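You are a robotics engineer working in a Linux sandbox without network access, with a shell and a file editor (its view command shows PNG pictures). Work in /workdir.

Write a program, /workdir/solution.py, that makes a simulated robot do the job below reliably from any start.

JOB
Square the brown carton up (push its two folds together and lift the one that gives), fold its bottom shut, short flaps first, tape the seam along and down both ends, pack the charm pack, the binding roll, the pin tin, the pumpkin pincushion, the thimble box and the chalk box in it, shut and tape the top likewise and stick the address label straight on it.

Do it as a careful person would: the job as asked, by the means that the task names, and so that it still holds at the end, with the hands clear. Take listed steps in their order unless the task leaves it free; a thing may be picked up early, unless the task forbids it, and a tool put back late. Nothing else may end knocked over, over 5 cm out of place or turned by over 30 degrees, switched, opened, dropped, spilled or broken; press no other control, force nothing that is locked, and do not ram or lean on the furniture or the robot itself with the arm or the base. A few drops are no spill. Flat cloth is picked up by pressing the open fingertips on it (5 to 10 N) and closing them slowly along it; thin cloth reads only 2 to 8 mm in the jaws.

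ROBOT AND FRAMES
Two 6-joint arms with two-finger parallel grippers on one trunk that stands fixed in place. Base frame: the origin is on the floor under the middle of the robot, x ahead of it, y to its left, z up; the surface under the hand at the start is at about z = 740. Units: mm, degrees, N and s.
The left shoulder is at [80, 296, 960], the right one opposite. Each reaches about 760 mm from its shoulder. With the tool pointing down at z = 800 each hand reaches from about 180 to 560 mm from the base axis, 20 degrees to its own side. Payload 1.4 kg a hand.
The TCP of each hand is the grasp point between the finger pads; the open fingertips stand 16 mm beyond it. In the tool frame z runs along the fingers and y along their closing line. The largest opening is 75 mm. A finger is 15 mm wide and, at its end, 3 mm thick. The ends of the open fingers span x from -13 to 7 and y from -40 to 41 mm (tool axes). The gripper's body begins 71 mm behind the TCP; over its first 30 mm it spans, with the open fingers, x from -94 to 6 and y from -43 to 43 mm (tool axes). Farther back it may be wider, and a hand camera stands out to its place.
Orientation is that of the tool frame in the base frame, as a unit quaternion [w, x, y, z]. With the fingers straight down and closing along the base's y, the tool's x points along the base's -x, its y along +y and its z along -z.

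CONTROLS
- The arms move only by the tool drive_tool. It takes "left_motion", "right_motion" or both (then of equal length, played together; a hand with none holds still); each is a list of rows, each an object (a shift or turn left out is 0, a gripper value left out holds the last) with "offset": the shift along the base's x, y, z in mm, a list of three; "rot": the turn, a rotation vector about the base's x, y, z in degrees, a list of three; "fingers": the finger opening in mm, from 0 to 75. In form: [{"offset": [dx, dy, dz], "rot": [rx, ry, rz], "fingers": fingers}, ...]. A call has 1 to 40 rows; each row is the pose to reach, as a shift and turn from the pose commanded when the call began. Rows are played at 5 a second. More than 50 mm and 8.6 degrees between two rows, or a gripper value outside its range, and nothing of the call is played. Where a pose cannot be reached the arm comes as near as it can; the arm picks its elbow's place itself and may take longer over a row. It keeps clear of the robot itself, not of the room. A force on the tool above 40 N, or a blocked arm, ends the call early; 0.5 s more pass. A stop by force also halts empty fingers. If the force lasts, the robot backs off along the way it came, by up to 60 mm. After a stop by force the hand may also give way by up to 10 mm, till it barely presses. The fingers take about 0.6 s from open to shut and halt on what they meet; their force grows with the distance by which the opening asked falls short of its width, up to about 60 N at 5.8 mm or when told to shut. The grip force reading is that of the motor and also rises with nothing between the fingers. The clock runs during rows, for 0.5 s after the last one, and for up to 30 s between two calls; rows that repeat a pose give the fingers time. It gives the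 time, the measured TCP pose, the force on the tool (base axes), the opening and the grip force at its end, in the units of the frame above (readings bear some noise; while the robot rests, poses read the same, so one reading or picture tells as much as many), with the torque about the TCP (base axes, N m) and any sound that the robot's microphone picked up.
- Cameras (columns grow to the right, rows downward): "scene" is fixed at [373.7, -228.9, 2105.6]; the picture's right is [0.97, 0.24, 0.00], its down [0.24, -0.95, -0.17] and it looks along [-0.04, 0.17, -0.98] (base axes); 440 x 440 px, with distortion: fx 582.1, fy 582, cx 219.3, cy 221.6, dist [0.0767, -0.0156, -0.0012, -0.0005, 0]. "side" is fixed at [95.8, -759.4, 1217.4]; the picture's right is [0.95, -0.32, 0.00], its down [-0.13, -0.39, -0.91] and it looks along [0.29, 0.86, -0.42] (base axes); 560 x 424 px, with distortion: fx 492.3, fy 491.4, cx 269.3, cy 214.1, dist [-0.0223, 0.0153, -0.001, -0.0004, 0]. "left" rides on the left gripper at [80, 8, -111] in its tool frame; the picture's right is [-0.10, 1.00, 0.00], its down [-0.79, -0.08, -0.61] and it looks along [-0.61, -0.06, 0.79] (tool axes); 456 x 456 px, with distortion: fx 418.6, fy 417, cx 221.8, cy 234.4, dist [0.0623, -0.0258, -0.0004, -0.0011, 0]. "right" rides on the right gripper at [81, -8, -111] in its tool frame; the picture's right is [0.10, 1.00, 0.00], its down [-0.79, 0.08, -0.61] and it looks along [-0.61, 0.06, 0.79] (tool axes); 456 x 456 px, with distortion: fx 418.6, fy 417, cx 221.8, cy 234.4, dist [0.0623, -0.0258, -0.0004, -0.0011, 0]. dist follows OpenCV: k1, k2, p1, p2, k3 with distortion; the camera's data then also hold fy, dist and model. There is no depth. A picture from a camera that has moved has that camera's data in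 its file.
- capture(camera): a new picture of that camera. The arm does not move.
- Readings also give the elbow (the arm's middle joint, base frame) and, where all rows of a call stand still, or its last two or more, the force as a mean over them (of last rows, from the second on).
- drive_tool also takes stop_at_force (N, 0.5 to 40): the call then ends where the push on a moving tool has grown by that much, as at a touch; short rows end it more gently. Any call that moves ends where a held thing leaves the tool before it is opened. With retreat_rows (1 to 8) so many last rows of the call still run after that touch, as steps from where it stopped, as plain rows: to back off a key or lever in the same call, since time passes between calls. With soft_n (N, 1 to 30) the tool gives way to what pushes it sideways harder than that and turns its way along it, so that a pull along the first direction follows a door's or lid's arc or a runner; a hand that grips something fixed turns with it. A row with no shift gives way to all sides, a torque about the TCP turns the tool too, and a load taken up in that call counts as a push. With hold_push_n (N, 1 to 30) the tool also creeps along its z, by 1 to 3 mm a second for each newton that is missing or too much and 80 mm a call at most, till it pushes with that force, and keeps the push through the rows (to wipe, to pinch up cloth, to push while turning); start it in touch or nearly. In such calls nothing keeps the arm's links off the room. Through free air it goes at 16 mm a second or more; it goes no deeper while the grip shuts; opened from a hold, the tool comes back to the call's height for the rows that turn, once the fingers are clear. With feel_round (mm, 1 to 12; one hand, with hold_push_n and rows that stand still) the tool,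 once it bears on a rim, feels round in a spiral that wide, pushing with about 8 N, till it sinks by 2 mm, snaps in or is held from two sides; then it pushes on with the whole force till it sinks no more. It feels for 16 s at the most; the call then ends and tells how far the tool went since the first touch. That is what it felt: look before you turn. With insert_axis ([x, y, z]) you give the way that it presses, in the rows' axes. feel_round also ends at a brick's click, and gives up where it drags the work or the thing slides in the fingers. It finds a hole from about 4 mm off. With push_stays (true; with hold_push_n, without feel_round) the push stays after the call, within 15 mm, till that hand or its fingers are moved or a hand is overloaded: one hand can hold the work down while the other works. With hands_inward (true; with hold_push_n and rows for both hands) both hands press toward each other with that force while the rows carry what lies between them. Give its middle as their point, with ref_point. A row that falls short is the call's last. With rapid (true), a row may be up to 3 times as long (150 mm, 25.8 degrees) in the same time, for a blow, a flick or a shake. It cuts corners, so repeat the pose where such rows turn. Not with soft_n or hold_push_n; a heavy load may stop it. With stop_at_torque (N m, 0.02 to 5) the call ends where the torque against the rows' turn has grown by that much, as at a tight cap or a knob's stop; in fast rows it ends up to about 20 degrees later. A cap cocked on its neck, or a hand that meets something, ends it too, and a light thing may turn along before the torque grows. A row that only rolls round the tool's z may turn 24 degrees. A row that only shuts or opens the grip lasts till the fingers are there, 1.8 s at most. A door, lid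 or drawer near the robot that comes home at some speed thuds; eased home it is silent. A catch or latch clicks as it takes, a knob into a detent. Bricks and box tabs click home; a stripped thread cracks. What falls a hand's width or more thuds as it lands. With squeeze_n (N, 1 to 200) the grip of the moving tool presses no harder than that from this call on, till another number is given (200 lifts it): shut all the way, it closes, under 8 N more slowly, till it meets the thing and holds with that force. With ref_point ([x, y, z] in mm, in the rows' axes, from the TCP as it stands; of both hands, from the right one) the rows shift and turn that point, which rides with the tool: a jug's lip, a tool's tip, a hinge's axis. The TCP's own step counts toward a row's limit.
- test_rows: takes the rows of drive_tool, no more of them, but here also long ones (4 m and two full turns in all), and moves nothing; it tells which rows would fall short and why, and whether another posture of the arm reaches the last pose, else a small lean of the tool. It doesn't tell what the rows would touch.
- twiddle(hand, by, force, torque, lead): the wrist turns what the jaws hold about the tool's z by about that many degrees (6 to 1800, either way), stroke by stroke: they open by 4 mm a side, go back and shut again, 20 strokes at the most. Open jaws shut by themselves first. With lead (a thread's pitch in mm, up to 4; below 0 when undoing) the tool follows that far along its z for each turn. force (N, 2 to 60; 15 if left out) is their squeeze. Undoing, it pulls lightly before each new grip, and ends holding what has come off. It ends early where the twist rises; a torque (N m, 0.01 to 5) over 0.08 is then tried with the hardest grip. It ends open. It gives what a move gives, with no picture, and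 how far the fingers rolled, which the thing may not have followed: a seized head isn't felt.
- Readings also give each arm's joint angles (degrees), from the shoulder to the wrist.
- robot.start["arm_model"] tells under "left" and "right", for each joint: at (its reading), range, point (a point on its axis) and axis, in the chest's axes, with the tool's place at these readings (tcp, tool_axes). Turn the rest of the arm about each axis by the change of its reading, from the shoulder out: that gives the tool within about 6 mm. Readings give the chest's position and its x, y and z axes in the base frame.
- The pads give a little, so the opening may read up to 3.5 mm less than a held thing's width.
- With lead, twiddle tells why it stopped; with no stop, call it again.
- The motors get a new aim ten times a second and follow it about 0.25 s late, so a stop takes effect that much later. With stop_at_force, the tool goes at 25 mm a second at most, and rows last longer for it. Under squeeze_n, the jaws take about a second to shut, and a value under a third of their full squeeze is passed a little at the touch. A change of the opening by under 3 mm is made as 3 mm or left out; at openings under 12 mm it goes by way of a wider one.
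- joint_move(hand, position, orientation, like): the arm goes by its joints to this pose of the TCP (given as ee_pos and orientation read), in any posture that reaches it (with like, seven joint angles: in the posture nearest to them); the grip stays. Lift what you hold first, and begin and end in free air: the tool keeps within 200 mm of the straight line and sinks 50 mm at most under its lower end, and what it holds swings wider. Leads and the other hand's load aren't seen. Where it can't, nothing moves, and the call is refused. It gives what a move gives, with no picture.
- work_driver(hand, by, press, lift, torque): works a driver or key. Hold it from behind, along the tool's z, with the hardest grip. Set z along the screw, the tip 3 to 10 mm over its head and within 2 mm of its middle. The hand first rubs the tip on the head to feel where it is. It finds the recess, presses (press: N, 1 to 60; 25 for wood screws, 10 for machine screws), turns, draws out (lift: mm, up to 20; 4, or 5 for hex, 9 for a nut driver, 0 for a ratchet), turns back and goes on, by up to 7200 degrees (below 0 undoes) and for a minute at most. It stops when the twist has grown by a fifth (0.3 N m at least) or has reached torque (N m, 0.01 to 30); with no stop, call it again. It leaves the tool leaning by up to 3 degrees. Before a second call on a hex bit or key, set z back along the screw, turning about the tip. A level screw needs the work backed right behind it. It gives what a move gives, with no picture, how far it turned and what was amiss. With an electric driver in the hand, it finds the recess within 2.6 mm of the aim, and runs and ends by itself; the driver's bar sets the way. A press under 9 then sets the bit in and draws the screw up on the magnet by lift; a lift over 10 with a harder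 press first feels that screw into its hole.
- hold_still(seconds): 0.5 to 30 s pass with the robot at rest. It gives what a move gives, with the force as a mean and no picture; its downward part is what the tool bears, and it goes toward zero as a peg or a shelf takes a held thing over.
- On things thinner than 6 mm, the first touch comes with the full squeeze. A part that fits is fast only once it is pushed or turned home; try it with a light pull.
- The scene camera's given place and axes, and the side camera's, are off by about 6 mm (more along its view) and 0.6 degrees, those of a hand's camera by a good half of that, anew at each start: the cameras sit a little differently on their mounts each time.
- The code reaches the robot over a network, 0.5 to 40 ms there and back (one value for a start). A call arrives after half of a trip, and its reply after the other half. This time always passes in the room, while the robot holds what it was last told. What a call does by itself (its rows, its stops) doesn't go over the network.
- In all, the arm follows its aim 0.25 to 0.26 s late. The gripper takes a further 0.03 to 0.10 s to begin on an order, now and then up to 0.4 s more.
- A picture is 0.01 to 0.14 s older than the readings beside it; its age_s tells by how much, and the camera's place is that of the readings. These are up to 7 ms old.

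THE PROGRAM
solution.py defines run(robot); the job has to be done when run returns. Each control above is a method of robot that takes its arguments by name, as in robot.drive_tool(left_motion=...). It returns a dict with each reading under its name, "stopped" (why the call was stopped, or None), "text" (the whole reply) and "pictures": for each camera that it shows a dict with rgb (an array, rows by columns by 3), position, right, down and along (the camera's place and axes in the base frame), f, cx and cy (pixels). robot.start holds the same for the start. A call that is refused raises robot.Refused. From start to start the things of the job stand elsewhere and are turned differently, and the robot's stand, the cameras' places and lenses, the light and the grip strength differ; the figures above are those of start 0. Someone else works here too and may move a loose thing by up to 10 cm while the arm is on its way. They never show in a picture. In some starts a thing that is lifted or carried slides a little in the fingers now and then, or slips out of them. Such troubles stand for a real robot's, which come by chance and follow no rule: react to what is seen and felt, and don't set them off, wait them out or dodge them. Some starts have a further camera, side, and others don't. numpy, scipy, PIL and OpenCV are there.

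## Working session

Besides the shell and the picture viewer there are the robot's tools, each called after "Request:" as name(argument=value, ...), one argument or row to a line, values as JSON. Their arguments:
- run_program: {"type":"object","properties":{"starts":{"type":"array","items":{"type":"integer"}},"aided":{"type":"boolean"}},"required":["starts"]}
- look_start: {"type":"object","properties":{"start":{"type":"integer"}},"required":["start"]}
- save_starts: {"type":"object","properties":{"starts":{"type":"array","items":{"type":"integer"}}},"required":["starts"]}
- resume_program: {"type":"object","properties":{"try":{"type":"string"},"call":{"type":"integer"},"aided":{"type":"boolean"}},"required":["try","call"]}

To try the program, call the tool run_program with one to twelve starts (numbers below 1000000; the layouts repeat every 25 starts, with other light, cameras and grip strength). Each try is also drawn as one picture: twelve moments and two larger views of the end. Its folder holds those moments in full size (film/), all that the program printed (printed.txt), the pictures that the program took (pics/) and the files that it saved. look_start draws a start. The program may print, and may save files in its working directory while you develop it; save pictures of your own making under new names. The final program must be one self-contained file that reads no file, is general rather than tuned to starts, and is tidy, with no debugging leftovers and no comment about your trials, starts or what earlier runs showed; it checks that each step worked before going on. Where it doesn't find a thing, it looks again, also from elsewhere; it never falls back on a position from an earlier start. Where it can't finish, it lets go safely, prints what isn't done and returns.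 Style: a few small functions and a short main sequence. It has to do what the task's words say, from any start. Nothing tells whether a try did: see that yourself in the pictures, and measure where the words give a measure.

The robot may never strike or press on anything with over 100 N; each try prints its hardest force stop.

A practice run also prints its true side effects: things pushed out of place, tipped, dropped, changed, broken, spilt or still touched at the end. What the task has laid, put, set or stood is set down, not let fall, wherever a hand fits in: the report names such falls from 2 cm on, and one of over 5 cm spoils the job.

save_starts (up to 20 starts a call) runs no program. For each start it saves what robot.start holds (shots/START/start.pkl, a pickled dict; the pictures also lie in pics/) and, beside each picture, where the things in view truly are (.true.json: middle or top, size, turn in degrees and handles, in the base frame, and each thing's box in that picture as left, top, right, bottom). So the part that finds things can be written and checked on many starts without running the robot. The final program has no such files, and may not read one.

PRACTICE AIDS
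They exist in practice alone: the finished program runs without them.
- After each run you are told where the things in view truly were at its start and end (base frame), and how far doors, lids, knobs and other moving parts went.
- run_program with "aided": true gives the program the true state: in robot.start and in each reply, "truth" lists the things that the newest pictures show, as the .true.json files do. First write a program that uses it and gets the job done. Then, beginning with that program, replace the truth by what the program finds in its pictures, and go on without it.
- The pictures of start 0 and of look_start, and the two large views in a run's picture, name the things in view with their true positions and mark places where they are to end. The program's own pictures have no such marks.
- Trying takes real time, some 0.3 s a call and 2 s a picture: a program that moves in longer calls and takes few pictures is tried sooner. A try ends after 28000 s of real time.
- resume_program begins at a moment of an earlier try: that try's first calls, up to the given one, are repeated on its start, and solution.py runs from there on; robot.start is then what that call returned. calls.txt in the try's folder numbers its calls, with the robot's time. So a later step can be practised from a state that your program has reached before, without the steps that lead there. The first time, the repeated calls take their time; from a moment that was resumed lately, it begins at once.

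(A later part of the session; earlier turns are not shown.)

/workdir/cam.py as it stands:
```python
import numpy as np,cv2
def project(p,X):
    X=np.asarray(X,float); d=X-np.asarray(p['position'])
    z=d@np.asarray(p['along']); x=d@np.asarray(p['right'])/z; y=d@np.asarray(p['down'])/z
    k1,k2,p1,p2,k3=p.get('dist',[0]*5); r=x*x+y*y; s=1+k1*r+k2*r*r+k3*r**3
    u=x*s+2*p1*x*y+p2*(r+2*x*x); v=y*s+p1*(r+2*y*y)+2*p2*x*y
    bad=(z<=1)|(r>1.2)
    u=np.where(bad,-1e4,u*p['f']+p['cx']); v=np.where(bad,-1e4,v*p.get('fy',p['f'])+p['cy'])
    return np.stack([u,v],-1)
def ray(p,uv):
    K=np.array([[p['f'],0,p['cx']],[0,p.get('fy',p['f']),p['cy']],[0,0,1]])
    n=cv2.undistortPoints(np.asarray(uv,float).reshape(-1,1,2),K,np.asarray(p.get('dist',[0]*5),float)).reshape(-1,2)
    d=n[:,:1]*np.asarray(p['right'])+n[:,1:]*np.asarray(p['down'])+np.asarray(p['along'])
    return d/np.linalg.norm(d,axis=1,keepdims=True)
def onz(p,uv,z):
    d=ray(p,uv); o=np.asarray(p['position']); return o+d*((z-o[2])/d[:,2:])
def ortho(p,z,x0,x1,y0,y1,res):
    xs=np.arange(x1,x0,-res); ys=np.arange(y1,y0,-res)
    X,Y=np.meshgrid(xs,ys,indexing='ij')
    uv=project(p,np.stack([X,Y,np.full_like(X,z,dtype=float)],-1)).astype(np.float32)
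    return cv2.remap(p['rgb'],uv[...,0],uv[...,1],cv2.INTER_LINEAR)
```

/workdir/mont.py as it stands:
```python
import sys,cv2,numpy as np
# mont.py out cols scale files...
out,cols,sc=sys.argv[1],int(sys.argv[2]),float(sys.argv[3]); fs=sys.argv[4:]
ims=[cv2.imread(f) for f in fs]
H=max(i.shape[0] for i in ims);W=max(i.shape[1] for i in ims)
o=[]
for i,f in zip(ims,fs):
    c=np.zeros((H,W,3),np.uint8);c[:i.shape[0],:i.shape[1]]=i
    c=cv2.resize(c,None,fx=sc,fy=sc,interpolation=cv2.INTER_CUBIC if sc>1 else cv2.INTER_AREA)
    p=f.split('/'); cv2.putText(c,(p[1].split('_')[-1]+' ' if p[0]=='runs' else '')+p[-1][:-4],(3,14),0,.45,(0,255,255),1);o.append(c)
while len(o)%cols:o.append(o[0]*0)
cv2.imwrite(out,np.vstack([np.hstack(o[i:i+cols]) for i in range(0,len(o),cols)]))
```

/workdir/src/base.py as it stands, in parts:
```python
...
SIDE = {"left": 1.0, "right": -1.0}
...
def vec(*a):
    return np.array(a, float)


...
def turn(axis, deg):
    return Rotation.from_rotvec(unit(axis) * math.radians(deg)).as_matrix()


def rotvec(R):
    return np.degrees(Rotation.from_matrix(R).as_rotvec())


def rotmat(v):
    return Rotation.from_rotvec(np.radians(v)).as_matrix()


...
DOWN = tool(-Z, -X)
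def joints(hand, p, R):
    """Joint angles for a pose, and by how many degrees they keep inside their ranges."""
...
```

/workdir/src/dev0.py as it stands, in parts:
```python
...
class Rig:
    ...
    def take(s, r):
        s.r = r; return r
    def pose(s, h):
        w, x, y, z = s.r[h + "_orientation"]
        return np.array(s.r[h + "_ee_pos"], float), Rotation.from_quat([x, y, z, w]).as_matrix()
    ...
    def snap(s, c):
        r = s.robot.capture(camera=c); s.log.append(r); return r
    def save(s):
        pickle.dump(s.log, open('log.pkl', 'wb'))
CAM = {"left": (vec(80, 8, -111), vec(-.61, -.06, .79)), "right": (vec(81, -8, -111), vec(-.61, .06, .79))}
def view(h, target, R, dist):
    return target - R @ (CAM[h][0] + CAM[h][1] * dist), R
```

View /workdir/v/a.png

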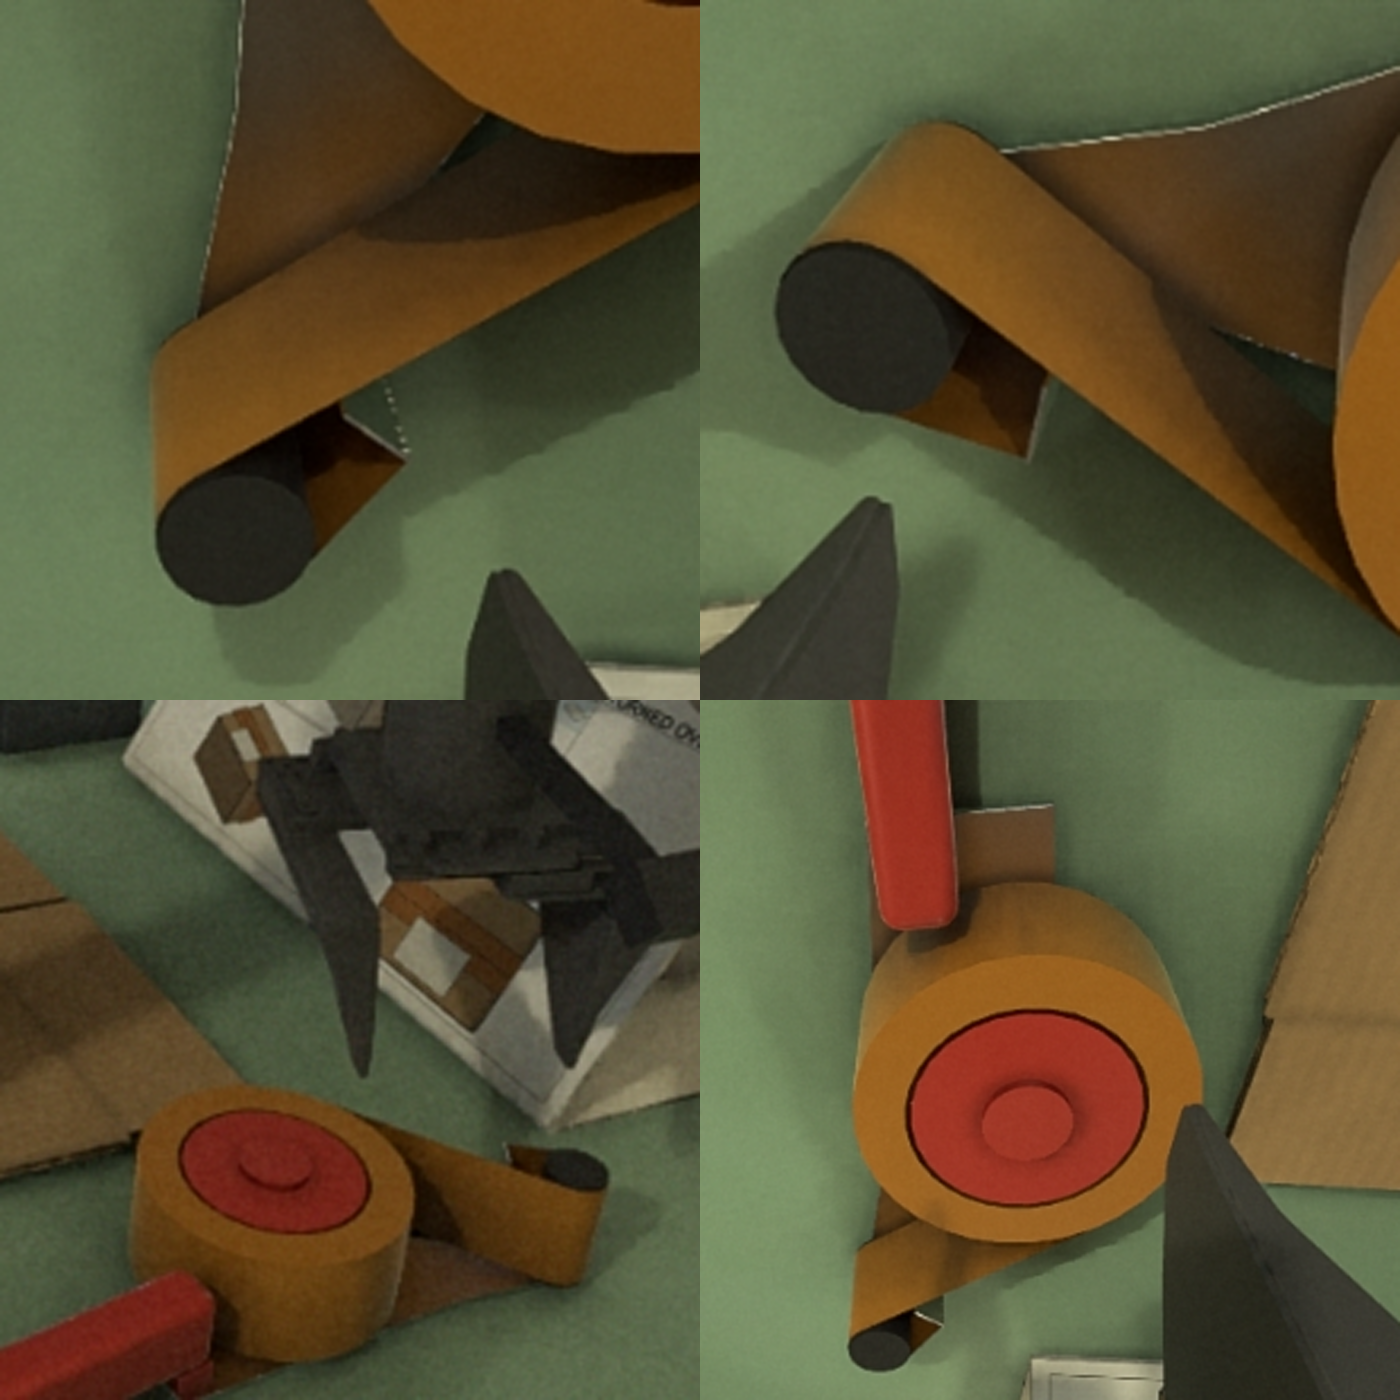

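View /workdir/runs/003_start0/film.png

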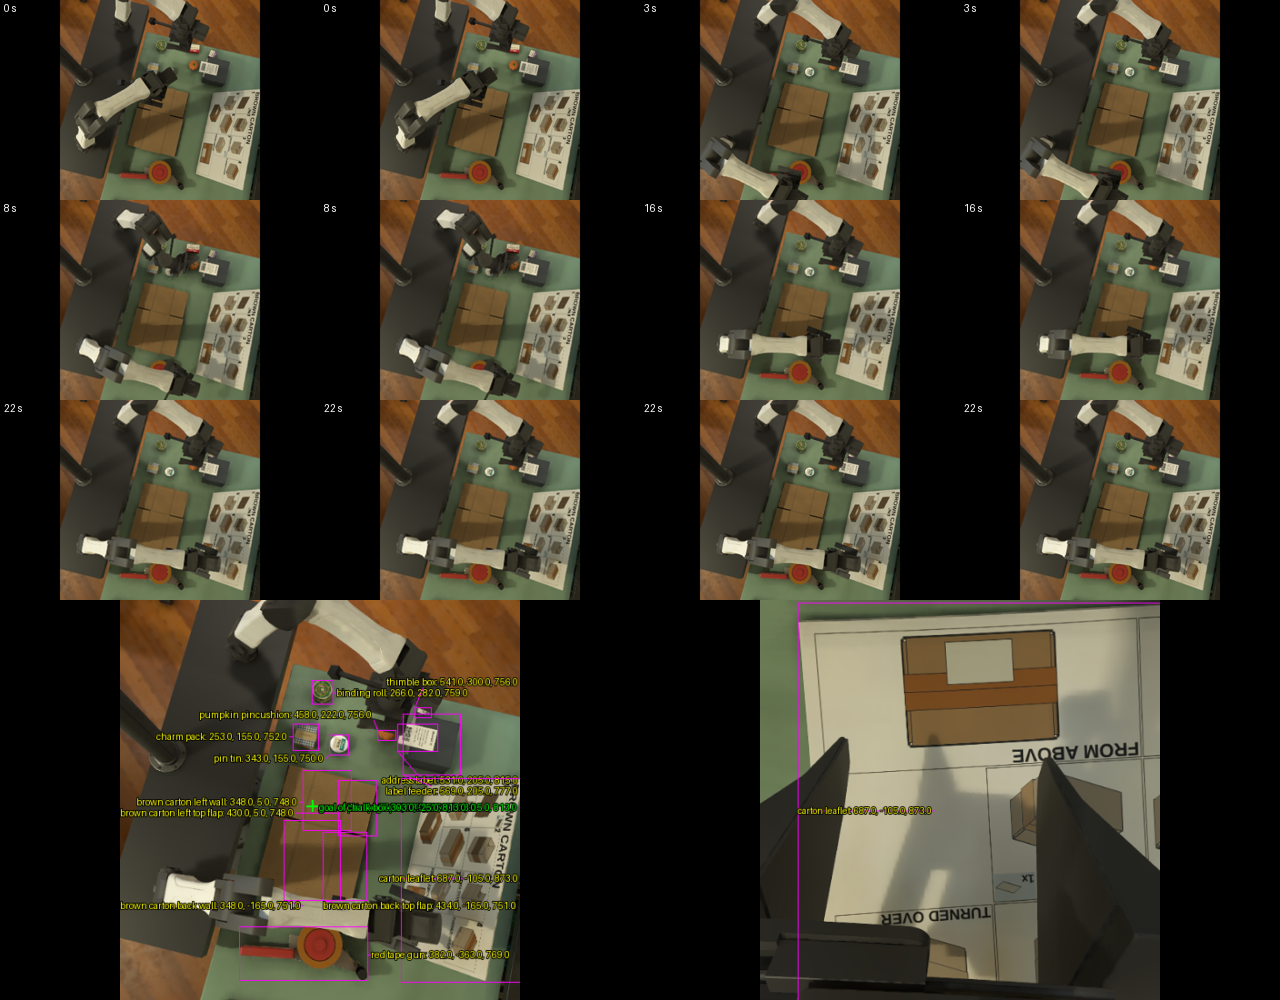

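```bash
cd /workdir && cat > /tmp/f.py <<'E'
import pickle,json,numpy as np,sys
sys.path.insert(0,'/workdir')
from cam import *
from scipy.optimize import least_squares
from scipy.spatial.transform import Rotation as Ro
np.set_printoptions(precision=1,suppress=True,linewidth=150)
def moved(p,x):
    R=Ro.from_rotvec(np.radians(x[3:])).as_matrix(); q=dict(p)
    q['position']=p['position']+x[:3]
    for k in('right','down','along'): q[k]=R@p[k]
    return q
for s in range(25):
    d=pickle.load(open(f'shots/{s}/start.pkl','rb'))
    for c in ['scene','left','right']:
        p=d['pictures'][c]; T=[t for t in json.load(open(f'shots/{s}/pics/000_{c}.true.json'))['things'] if 'box' in t and 'size' in t and min(t['box'])>1 and max(t['box'])<438]
        if len(T)<3: continue
        def res(x):
            q=moved(p,x);o=[]
            for t in T:
                C=np.array([[a,b,e] for a in(-.5,.5) for b in(-.5,.5) for e in(-.5,.5)])*t['size']
                C=Ro.from_euler('z',t['yaw'],degrees=True).apply(C)+t['centre']
                uv=project(q,C); o+=list((np.r_[uv.min(0),uv.max(0)]-t['box']).reshape(2,2).mean(0))
            return np.r_[o,x[:3]/8,x[3:]/5]
        r=least_squares(res,np.zeros(6))
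        ex=''
        if c!='scene':
            tcp=np.array(d[c+'_ee_pos']); ex=p['position']+r.x[:3]+Ro.from_rotvec(np.radians(r.x[3:])).apply(tcp-p['position'])-tcp
        if c!='scene' or s<6: print(s,c,len(T),r.x,'rms',round(np.sqrt(np.mean(r.fun[:-6]**2)),1),'tcp',ex)
E
python3 /tmp/f.py
python3 -c "
import pickle,cv2,numpy as np
from cam import *
L=pickle.load(open('runs/003_start0/log.pkl','rb'))
P=[(k,v) for r in L for k,v in r['pictures'].items()]
print([k for k,v in P])
ims=[]
for i in (2,0,3,6):
    im=ortho(P[i][1],793,200,580,-460,-280,.4)[:,:,::-1].copy()
    for x in range(200,580,20): cv2.line(im,(0,int((580-x)/.4)),(999,int((580-x)/.4)),(255,255,0),1); cv2.putText(im,str(x),(0,int((580-x)/.4)),0,.4,(0,255,255))
    for y in range(-460,-280,20): cv2.line(im,(int((-280-y)/.4),0),(int((-280-y)/.4),999),(255,255,0),1); cv2.putText(im,str(y),(int((-280-y)/.4),12),0,.4,(0,255,255))
    ims.append(im)
cv2.imwrite('v/a.png',np.hstack(ims))
"
```

```text
0 scene 6 [ 2.1  1.3 -1.5 -0.3 -0.4 -0.2] rms 1.0 tcp 
0 left 5 [ 4.8 -0.3  9.6  1.   3.3  1.3] rms 0.8 tcp [-1.5  3.4  5. ]
0 right 3 [-5.7 -9.5 65.6  2.2  3.4 -0. ] rms 2.2 tcp [-12.4  -5.1  61.4]
1 scene 7 [-0.3  0.2  2.1  0.3 -0.   0.2] rms 0.4 tcp 
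1 left 6 [16.9 20.4 -0.3 -9.8 -1.1  5.3] rms 11.1 tcp [20.2  9.1  3.4]
2 scene 7 [-4.6 -3.   7.7  0.4 -0.5 -0.1] rms 1.4 tcp 
2 left 7 [ 31.  149.5  64.4 -15.5   8.7  -6.2] rms 14.7 tcp [ 10.7 111.1  61.3]
2 right 3 [-29.    7.5 128.9  -0.8   6.1  -5.9] rms 8.1 tcp [-40.9  -1.8 120.9]
3 scene 7 [-0.4  0.2 -2.1 -0.7  0.1  1. ] rms 1.1 tcp 
3 left 7 [ 41.8 118.9 -28.6 -17.2   4.2  -6.8] rms 11.7 tcp [ 30.3  76.8 -25.2]
4 scene 7 [-0.3 -0.2 -0.8  0.  -0.1 -0.4] rms 0.2 tcp 
4 right 3 [ 11.2 -50.6  20.2   1.8   3.9   3.9] rms 5.8 tcp [  2.7 -41.9  15.5]
5 scene 8 [ 4.7 27.4 12.9 -2.1  0.1  0.7] rms 3.9 tcp 
5 right 3 [  5.9 -48.5  -6.3   2.2  -0.3   8.7] rms 3.3 tcp [  3.9 -32.2  -5.2]
6 left 7 [ -2.4 135.6 -17.4 -21.4  -3.3  -8.1] rms 9.5 tcp [-1.  84.8 -0.2]
7 left 4 [ 6.2  5.7 -2.8 -0.6  3.8 -0.6] rms 1.5 tcp [-1.5  3.8 -7.9]
9 left 5 [-0.7 22.1 -4.9 -1.  -0.4 -2.2] rms 2.2 tcp [-0.3 17.2 -4.2]
10 right 3 [ 24.9 -35.5  45.    0.5   3.5   6.2] rms 4.3 tcp [ 16.5 -26.2  40.4]
12 left 4 [10.  23.  16.8 -3.5  0.9 -0. ] rms 2.7 tcp [ 8.2 16.1 16.2]
13 left 5 [-10.3  -8.7  -6.4  -1.1  -3.8   5.4] rms 0.4 tcp [-2.5 -2.7 -0.6]
13 right 3 [ 22.3 -35.1  20.   -2.8   0.3   9.5] rms 3.4 tcp [ 19.8 -27.4  19. ]
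16 right 3 [ 63.9 -70.1 -51.6   5.5  -3.6  12.2] rms 5.4 tcp [ 66.  -42.4 -44.5]
17 right 4 [40.4 31.2 52.5 -6.8  6.4  3.8] rms 7.5 tcp [27.3 22.4 43.8]
19 left 4 [12.1 -2.   2.3  0.8  2.9  0.7] rms 0.8 tcp [ 6.4  0.5 -1.7]
20 left 5 [ 8.4  5.5 -1.7  1.1  2.3 -1.3] rms 0.4 tcp [ 3.7  5.8 -5. ]
21 left 5 [103.9 102.5 124.4 -13.5  20.6  -6.5] rms 6.7 tcp [ 57.5  67.4 109.5]
22 right 4 [   4.3 -102.2   12.7    6.     1.4    7.5] rms 8.2 tcp [ -1.  -80.2  12.8]
24 left 7 [-4.6  6.6  4.2 -0.7 -1.9 -1.6] rms 3.6 tcp [-1.2  3.   6.9]
['right', 'left', 'scene', 'right', 'left', 'side', 'right', 'left', 'side', 'right', 'side', 'right', 'right', 'right', 'right']
```

View /workdir/v/a.png

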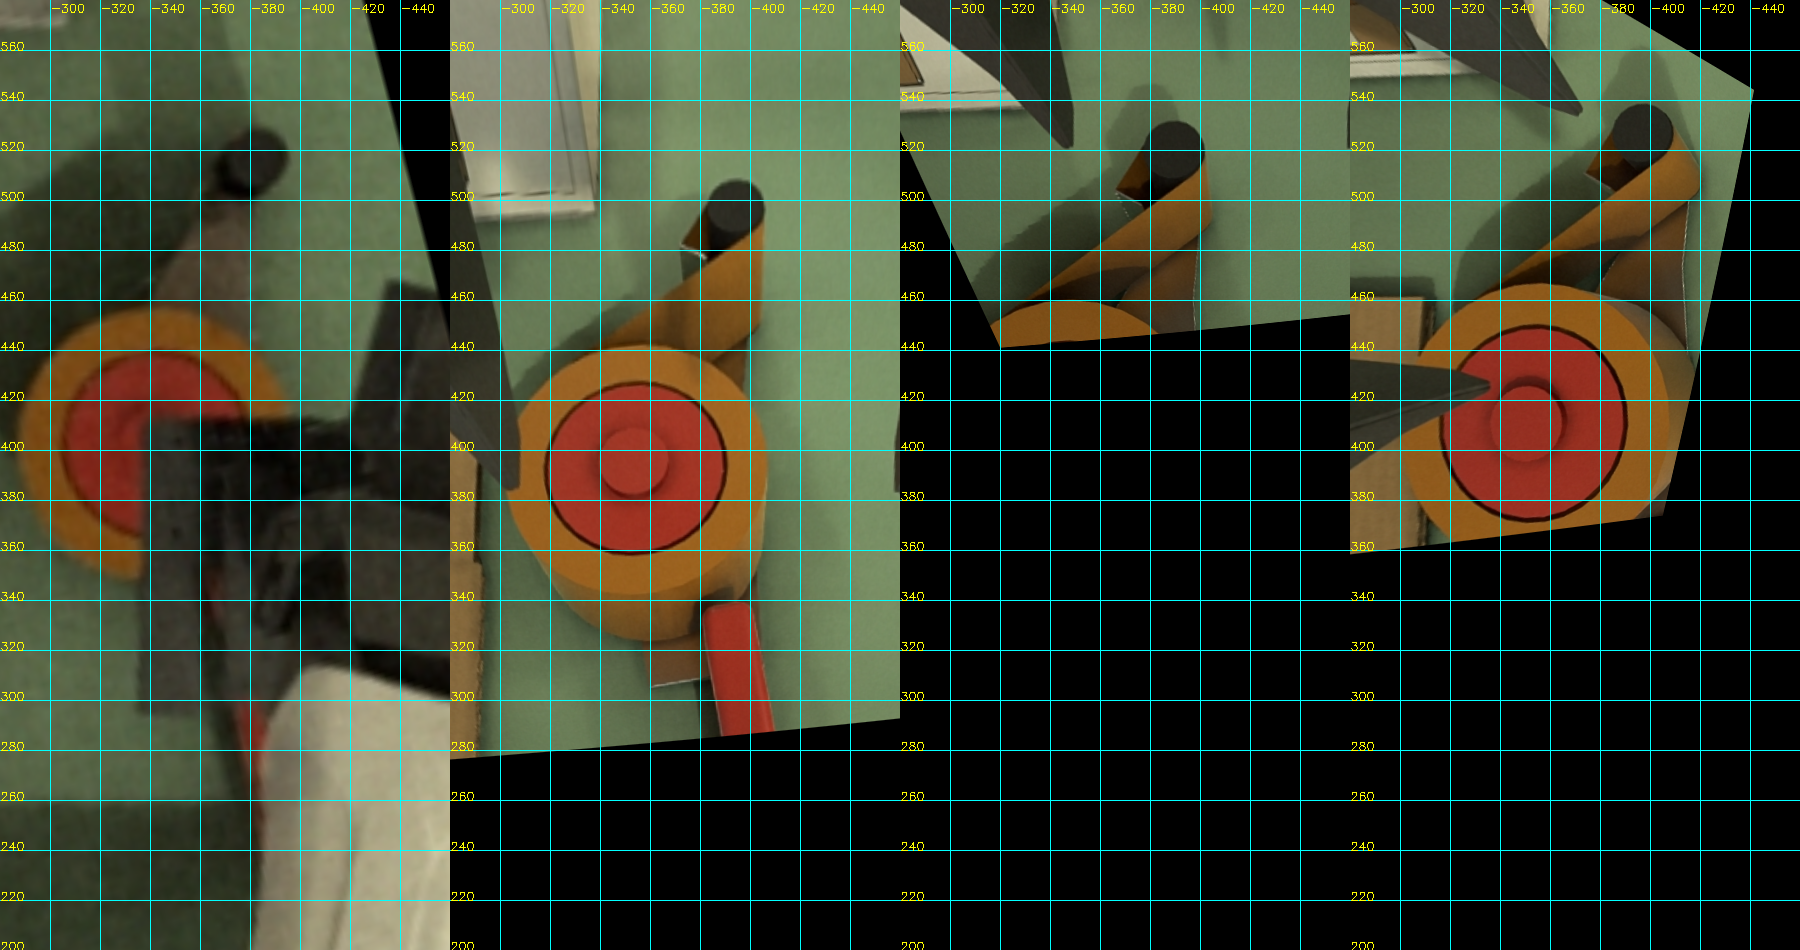

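```bash
cd /workdir && cat >> src/base.py <<'E'


def forward(hand, q):
    """The tool's pose at these joint angles, and each joint's point and axis."""
    s = SIDE[hand]
    links = ((vec(60, 300 * s, 960), -s * Z, q[0]), (20 * X, Y, q[1]), (264 * Z, Y, q[2] - 90),
             (vec(245, 0, 60), Y, q[3]), (74 * X, s * Z, q[4] - 90), (0 * X, -s * X, q[5]))
    p, R, axes = np.zeros(3), np.eye(3), []
    for shift, axis, angle in links:
        p = p + R @ shift
        axes.append((p, R @ axis))
        R = R @ cv2.Rodrigues(axis * math.radians(angle))[0]
    return p + R @ vec(166.3, 0, -44), R @ np.column_stack([-Z, Y, X]), axes
E
cat >> src/dev0.py <<'E'
def jgo(g, h, p, R, fingers=None):
    p0, R0 = g.pose(h)
    q0 = joints(h, p0, R0)[0]; q1 = joints(h, p, R)[0]
    for n in range(2, 200):
        P = [forward(h, q0 + (q1 - q0) * k / n)[:2] for k in range(n + 1)]
        if all(np.linalg.norm(a[0] - b[0]) < 45 and np.linalg.norm(rotvec(a[1] @ b[1].T)) < 8.2 for a, b in zip(P, P[1:])): break
    P.append(P[-1])
    for i in range(0, len(P) - 1, 40):
        rows = [dict(offset=list(b[0] - P[i][0]), rot=list(rotvec(b[1] @ P[i][1].T))) for b in P[i + 1:i + 41]]
        if fingers is not None: rows[0]['fingers'] = fingers
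        g.take(g.robot.drive_tool(**{h + '_motion': rows})); g.log.append(g.r)
    g.cmd[h] = (p, R)
    pm, Rm = g.pose(h)
    print(h, 'err', np.round(pm - p, 1), np.round(rotvec(Rm @ R.T), 1), g.r['stopped'], 'minz', round(min(a[0][2] for a in P)), [k for k in g.r if 'short' in k])
E
cat > /tmp/e.py <<'E'

def run(robot):
    g = Rig(robot)
    T = {t['name']: t for t in robot.start['truth']}
    c = np.array(T['address label']['centre']) + vec(-180, -300, -70)
    park = {h: (vec(230, 480 * SIDE[h], 990), turn(Z, 40 * SIDE[h]) @ DOWN) for h in SIDE}
    for h in SIDE: jgo(g, h, *park[h])
    g.snap('scene'); g.snap('side')
    rng = np.random.default_rng(1)
    for h in SIDE:
        n = 0
        while n < 26:
            tgt = c + vec(rng.uniform(0, 280), rng.uniform(-150, 150) + (120 if h == 'left' else 0), 0)
            R = rotmat(vec(rng.uniform(-35, 35), rng.uniform(-55, 5), 0)) @ turn(Z, rng.uniform(-120, 120)) @ DOWN
            p, R = view(h, tgt, R, rng.uniform(330, 520))
            if joints(h, p, R)[1] < 10 or not 900 < p[2] < 1150 or not 220 < p[0] < c[0] + 130 or abs(p[1]) > 330 or (p + R @ CAM[h][0])[2] < 930: continue
            if p[1] * SIDE[h] < -170: continue
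            jgo(g, h, p, R); g.snap(h); n += 1
        jgo(g, h, *park[h])
    g.save()
E
cat src/base.py src/dev0.py /tmp/e.py > solution.py; python3 -c "
from solution import *
for h in SIDE:
  q=vec(20,30,70,40,120,50.); print(joints(h,*forward(h,q)[:2]))"
```

```text
(array([ 20.        ,  29.99999089,  69.99995666,  40.00005245,
       120.        ,  50.        ]), np.float64(47.99994755107193))
(array([ 20.        ,  29.99999089,  69.99995666,  40.00005245,
       120.        ,  50.        ]), np.float64(47.99994755107193))
```

Request:
run_program(
  starts=[0,13],
  aided=true,
)

```text
start 0: the program ran to its end; ended at 156 s after 110 calls; force stops 0; side effects: none; picture: runs/004_start0/film.png
truly, at the start (base frame, mm): brown carton middle [348.0, -25.0, 742.0], turned -90.0 degrees; charm pack middle [253.0, 155.0, 752.0], turned -90.0 degrees; brown carton inside top [303.0, -25.0, 813.0], turned -90.0 degrees; binding roll middle [266.0, 282.0, 759.0], turned 173.0 degrees; pin tin middle [343.0, 155.0, 750.0], turned -90.0 degrees; pumpkin pincushion middle [458.0, 222.0, 756.0], turned -61.0 degrees; thimble box middle [541.0, 300.0, 756.0], turned -100.0 degrees; chalk box middle [433.0, 312.0, 750.0], turned -172.0 degrees; address label middle [531.0, 205.0, 815.0], turned -90.0 degrees; brown carton left bottom flap middle [266.0, 5.0, 748.0], turned to 0.0 degrees (shut 90.0, open 0.0); brown carton front bottom flap middle [262.0, -25.0, 742.0], turned to 0.0 degrees (shut 90.0, open 0.0); brown carton left wall middle [348.0, 5.0, 748.0], turned to 2.0 degrees (shut 90.0, open 0.0); brown carton back bottom flap middle [262.0, -165.0, 751.0], turned to 0.0 degrees (shut 90.0, open 0.0); brown carton left top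 flap middle [430.0, 5.0, 748.0], turned to 0.0 degrees (shut 90.0, open 0.0); brown carton back wall middle [348.0, -165.0, 751.0], turned to 178.0 degrees (shut 90.0, open 0.0); brown carton front top flap middle [434.0, -25.0, 742.0], turned to 0.0 degrees (shut 90.0, open 0.0)
truly, at the end (base frame, mm): brown carton middle [348.0, -25.0, 742.0], turned -90.0 degrees; charm pack middle [253.0, 155.0, 752.0], turned -90.0 degrees; brown carton inside top [303.0, -25.0, 813.0], turned -90.0 degrees; binding roll middle [266.0, 282.0, 759.0], turned 173.0 degrees; pin tin middle [343.0, 155.0, 750.0], turned -90.0 degrees; pumpkin pincushion middle [458.0, 222.0, 756.0], turned -61.0 degrees; thimble box middle [541.0, 300.0, 756.0], turned -100.0 degrees; chalk box middle [433.0, 312.0, 750.0], turned -172.0 degrees; address label middle [531.0, 205.0, 815.0], turned -90.0 degrees; swift arm middle [368.0, -543.0, 748.0], turned 0.0 degrees; swift arm middle [368.0, -605.0, 748.0], turned 0.0 degrees; red tape gun middle [382.0, -363.0, 769.0], turned 10.0 degrees; upper swift foot middle [368.0, -670.0, 750.0], turned 0.0 degrees; brown carton right bottom flap middle [266.0, -195.0, 744.0], turned to -0.0 degrees (shut 90.0, open 0.0); brown carton back bottom flap middle [262.0, -165.0, 751.0], turned to 0.0 degrees (shut 90.0, open 0.0); brown carton back wall middle [348.0, -165.0, 751.0], turned to 178.0 degrees (shut 90.0, open 0.0)
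truly, parts that move: brown carton left bottom flap turns from 90 (shut) to 0 (open) degrees: 0 at the start, 0 to 0 on the way, 0 at the end; brown carton front bottom flap turns from 90 (shut) to 0 (open) degrees: 0 at the start, 0 to 0 on the way, 0 at the end; brown carton left wall turns from 90 (shut) to 0 (open) degrees: 2 at the start, 2 to 2 on the way, 2 at the end; brown carton back bottom flap turns from 90 (shut) to 0 (open) degrees: 0 at the start, 0 to 0 on the way, 0 at the end; brown carton left top flap turns from 90 (shut) to 0 (open) degrees: 0 at the start, 0 to 0 on the way, 0 at the end; brown carton back wall turns from 90 (shut) to 0 (open) degrees: 178 at the start, 178 to 178 on the way, 178 at the end; brown carton front top flap turns from 90 (shut) to 0 (open) degrees: 0 at the start, 0 to 0 on the way, 0 at the end; brown carton right bottom flap turns from 90 (shut) to 0 (open) degrees: -0 at the start, -0 to -0 on the way, -0 at the end
.2 -0.1 -0.1] None minz 917 []
left err [ 0.1 -2.3 -0.5] [ 0.1 -0.2 -0.2] None minz 907 []
left err [ 2.   2.3 -1.9] [0.1 0.1 0.1] None minz 897 []
left err [ 1.   1.3 -0.5] [ 0.5 -0.6  0.1] None minz 897 []
left err [-1.3 -0.8  3.1] [-0.5 -0.2  0.1] None minz 900 []
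left err [-2.3 -1.  -2.4] [0.1 0.2 0.3] None minz 953 []
left err [ 3.2 -0.2 -1.6] [-0.   0.2 -0.5] None minz 959 []
left err [-2.2  1.9  1.8] [ 0.  -0.4  0.3] None minz 992 []
left err [ 1.9 -1.4  1.4] [-0.2 -0.   0.3] None minz 949 []
left err [-0.4 -0.1  1.4] [-0.1 -0.3 -0.2] None minz 933 []
left err [ 0.   0.2 -3.6] [-0.1 -0.1 -0.2] None minz 936 []
left err [-1.4  0.   3.6] [ 0.1 -0.4  0.2] None minz 940 []
left err [ 3.6 -1.5 -2.3] [-0.4  0.  -0.2] None minz 943 []
left err [-2.7  1.3  0.2] [-0.2  0.3  0.3] None minz 942 []
left err [-0.9 -0.2 -0.3] [ 0.5  0.6 -0.6] None minz 941 []
right err [-3.1  1.2 -0.7] [-0.2  0.2 -0.3] None minz 958 []
right err [ 1.9 -1.   2.2] [-0.6 -0.1  0.1] None minz 931 []
right err [ 2.   2.4 -1.8] [0.3 0.2 0.1] None minz 948 []
right err [-1.3 -1.2  1.1] [ 0.2 -0.2 -0.3] None minz 955 []
right err [ 0.4 -0.2 -1.4] [-0.3  0.3  0.1] None minz 972 []
right err [ 1.  -2.5  1.6] [ 0.2 -0.1 -0.6] None minz 905 []
right err [-2.2  0.8 -1.4] [ 0.  -0.6  0.5] None minz 889 []
right err [-0.6  2.9  0.8] [ 0.2  0.2 -0.5] None minz 888 []
right err [ 2.2 -0.8  0.5] [-0.1 -0.2 -0.1] None minz 911 []
right err [ 0.9  0.6 -1. ] [ 0.3 -0.1  0.4] None minz 918 []
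right err [-3.3 -2.5  1.1] [-0.4  0.3  0.5] None minz 916 []
right err [ 2.8  2.  -0.8] [ 0.5 -0.2 -0.2] None minz 929 []
right err [-1.6 -1.4 -0.8] [-0.5  0.1 -0. ] None minz 990 []
right err [1.2 0.3 1.2] [ 0.5 -0.3  0.4] None minz 919 []
right err [-0.6  1.8 -0.4] [-0.6  0.   0.6] None minz 921 []
right err [-2.5 -3.9  1.6] [ 0.3  0.4 -0.2] None minz 905 []
right err [ 2.4  3.3 -0.7] [ 0.3  0.1 -0.8] None minz 901 []
right err [-0.  -1.1  0. ] [-0.1 -0.5  0.5] None minz 900 []
right err [ 1.9  1.1 -1.8] [-0.2  0.1  0. ] None minz 929 []
right err [-2.9 -1.4  1. ] [ 0.1 -0.1  0.2] None minz 956 []
right err [-1.  -0.7 -0.8] [ 0.4  0.4 -0.5] None minz 956 []
right err [2.2 3.2 2.9] [ 0.1 -0.4  0.5] None minz 906 []
right err [-2.3 -1.9 -2.9] [-0.1  0.1  0.5] None minz 909 []
right err [ 0.2 -0.1  1. ] [ 0.5  0.1 -0.3] None minz 900 []
right err [ 1.1  0.3 -1.2] [-0.2  0.1  0.5] None minz 901 []
right err [1.2 0.5 1.7] [-0.2  0.2 -0.1] None minz 913 []
right err [-1.6 -1.4 -1. ] [ 0.1 -0.4  0. ] None minz 915 []

start 13: the program ran to its end; ended at 162 s after 110 calls; force stops 0; side effects: none; picture: runs/004_start13/film.png
truly, at the start (base frame, mm): brown carton middle [373.0, -27.0, 742.0], turned -72.0 degrees; charm pack middle [331.0, 185.0, 752.0], turned -80.0 degrees; brown carton inside top [331.0, -41.0, 813.0], turned -72.0 degrees; binding roll middle [342.0, 300.0, 759.0], turned -116.0 degrees; pin tin middle [418.0, 162.0, 750.0], turned 145.0 degrees; pumpkin pincushion middle [673.0, 317.0, 756.0], turned -80.0 degrees; thimble box middle [528.0, 108.0, 756.0], turned -7.0 degrees; chalk box middle [534.0, 273.0, 750.0], turned -150.0 degrees; address label middle [631.0, 205.0, 815.0], turned -90.0 degrees; brown carton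 left bottom flap middle [286.0, -24.0, 748.0], turned to 0.0 degrees (shut 90.0, open 0.0); brown carton front bottom flap middle [291.0, -53.0, 742.0], turned to 0.0 degrees (shut 90.0, open 0.0); brown carton left wall middle [364.0, 2.0, 748.0], turned to 2.0 degrees (shut 90.0, open 0.0); brown carton back bottom flap middle [334.0, -187.0, 751.0], turned to 0.0 degrees (shut 90.0, open 0.0); brown carton left top flap middle [442.0, 27.0, 748.0], turned to 0.0 degrees (shut 90.0, open 0.0); brown carton back wall middle [416.0, -160.0, 751.0], turned to 178.0 degrees (shut 90.0, open 0.0); brown carton front top flap middle [455.0, 0.0, 742.0], turned to 0.0 degrees (shut 90.0, open 0.0)
truly, at the end (base frame, mm): brown carton middle [373.0, -27.0, 742.0], turned -72.0 degrees; charm pack middle [331.0, 185.0, 752.0], turned -80.0 degrees; brown carton inside top [331.0, -41.0, 813.0], turned -72.0 degrees; binding roll middle [342.0, 300.0, 759.0], turned -116.0 degrees; pin tin middle [418.0, 162.0, 750.0], turned 145.0 degrees; pumpkin pincushion middle [673.0, 317.0, 756.0], turned -80.0 degrees; thimble box middle [528.0, 108.0, 756.0], turned -7.0 degrees; chalk box middle [534.0, 273.0, 750.0], turned -150.0 degrees; address label middle [631.0, 205.0, 815.0], turned -90.0 degrees; swift arm middle [468.0, -543.0, 748.0], turned 0.0 degrees; red tape gun middle [468.0, -376.0, 769.0], turned 20.0 degrees; swift arm middle [468.0, -605.0, 748.0], turned 0.0 degrees; brown carton right bottom flap middle [347.0, -214.0, 744.0], turned to -0.0 degrees (shut 90.0, open 0.0); upper swift foot middle [468.0, -670.0, 750.0], turned 0.0 degrees; brown carton back bottom flap middle [334.0, -187.0, 751.0], turned to 0.0 degrees (shut 90.0, open 0.0); brown carton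 right wall middle [426.0, -189.0, 744.0], turned to 2.0 degrees (shut 90.0, open 0.0)
truly, parts that move: brown carton left bottom flap turns from 90 (shut) to 0 (open) degrees: 0 at the start, 0 to 0 on the way, 0 at the end; brown carton front bottom flap turns from 90 (shut) to 0 (open) degrees: 0 at the start, 0 to 0 on the way, 0 at the end; brown carton left wall turns from 90 (shut) to 0 (open) degrees: 2 at the start, 2 to 2 on the way, 2 at the end; brown carton back bottom flap turns from 90 (shut) to 0 (open) degrees: 0 at the start, 0 to 0 on the way, 0 at the end; brown carton left top flap turns from 90 (shut) to 0 (open) degrees: 0 at the start, 0 to 0 on the way, 0 at the end; brown carton back wall turns from 90 (shut) to 0 (open) degrees: 178 at the start, 178 to 178 on the way, 178 at the end; brown carton front top flap turns from 90 (shut) to 0 (open) degrees: 0 at the start, 0 to 0 on the way, 0 at the end; brown carton right bottom flap turns from 90 (shut) to 0 (open) degrees: -0 at the start, -0 to -0 on the way, -0 at the end
 0.6] [ 0.2  0.6 -0.2] None minz 909 []
left err [-2.5  0.4 -0.1] [-0.5 -0.4  0.3] None minz 910 []
left err [ 2.4 -0.7 -0. ] [0.2 0.3 0.1] None minz 918 []
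left err [-0.   0.6 -1.9] [-0.4  0.1 -0.4] None minz 918 []
left err [-0.6  0.2  2.5] [-0.1 -0.2 -0.5] None minz 908 []
left err [-0.1 -0.8 -2.3] [-0.2  0.2  0.5] None minz 890 []
left err [-0.3  2.4  1. ] [-0.  -0.4 -0.4] None minz 894 []
left err [ 0.6 -0.4  1.9] [ 0.2 -0.1  0.2] None minz 898 []
left err [-0.2 -0.4 -3.6] [-0.4  0.2 -0.1] None minz 903 []
left err [ 1.4 -1.4 -0.1] [0.2 0.1 0.4] None minz 946 []
left err [-1.9 -1.5 -0.9] [-0.1 -0.1 -0.6] None minz 927 []
left err [-1.   1.1 -1.9] [ 0.3 -0.3  0.2] None minz 926 []
left err [2.3 5.6 3.9] [ 0.1 -0.3  0.1] None minz 902 []
left err [ 0.8 -4.6 -0.9] [-0.   0.3  0.3] None minz 906 []
left err [-1.9 -0.9  1. ] [ 0.4  0.5 -0.2] None minz 942 []
right err [ 0.  -3.3  2.2] [ 0.4 -0.4  0. ] None minz 953 []
right err [ 0.8 -0.2 -2.7] [-0.2  0.1 -0.2] None minz 924 []
right err [-1.5  1.   1.5] [-0.4 -0.5  0.6] None minz 920 []
right err [ 2.   1.3 -1.1] [ 0.1 -0.1 -1. ] None minz 944 []
right err [-0.3 -1.5  1. ] [-0.3 -0.5  0.8] None minz 942 []
right err [-1.6  1.2 -2.9] [ 0.2 -0.4 -0.3] None minz 950 []
right err [ 1.6 -1.8  3.9] [-0.4 -0.1  0.2] None minz 950 []
right err [ 0.8  0.5 -0.5] [-0.3  0.3 -0.5] None minz 911 []
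right err [-2.5 -1.3 -1.8] [0.7 0.4 0.4] None minz 911 []
right err [ 4.4 -1.1  1.9] [-0.2 -0.4 -0.4] None minz 905 []
right err [-3.   2.2 -2.7] [-0.4  0.6  0.2] None minz 907 []
right err [ 0.1 -0.7  3.8] [-0.2 -0.8  0.1] None minz 908 []
right err [-0.   1.1 -0.9] [0.  0.9 0.3] None minz 918 []
right err [-2.4 -1.6 -0.7] [ 0.5 -0.5 -0.4] None minz 917 []
right err [1.1 1.8 0.3] [-0.2 -0.2  0.1] None minz 991 []
right err [ 2.3 -1.8  0.2] [ 0.1 -0.1 -0.3] None minz 917 []
right err [-2.2  3.8 -2.9] [0.1 0.3 0.1] None minz 881 []
right err [ 2.4 -3.4  3.9] [-0.1 -0.1  0.1] None minz 900 []
right err [-2.1  2.8 -1.4] [ 0.1 -0.  -0.1] None minz 910 []
right err [ 1.5 -2.3  1. ] [-0.2 -0.   0.1] None minz 905 []
right err [-0.7  3.1 -2. ] [ 0.2  0.4 -0. ] None minz 901 []
right err [ 0.5 -1.5  0.5] [-0.  -0.4 -0.1] None minz 899 []
right err [-1.2 -2.8 -1.2] [-0.1 -0.2  0.1] None minz 945 []
right err [0.  0.7 1.8] [ 0.3  0.3 -0.3] None minz 956 []
right err [ 1.2  1.9 -1.8] [ 0.1  0.3 -0. ] None minz 906 []
right err [-1.5 -0.2  1.4] [-0.6 -0.1  0.4] None minz 904 []
right err [ 2.5 -3.1 -1.5] [0.  0.1 0. ] None minz 967 []
```

```bash
cd /workdir && python3 mont.py v/a.png 7 .55 $(ls runs/004_start13/pics/*_left.png | head -22| tail -21) $(ls runs/004_start13/pics/*_right.png | head -22 | tail -21)
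```

```text
(no output)
```

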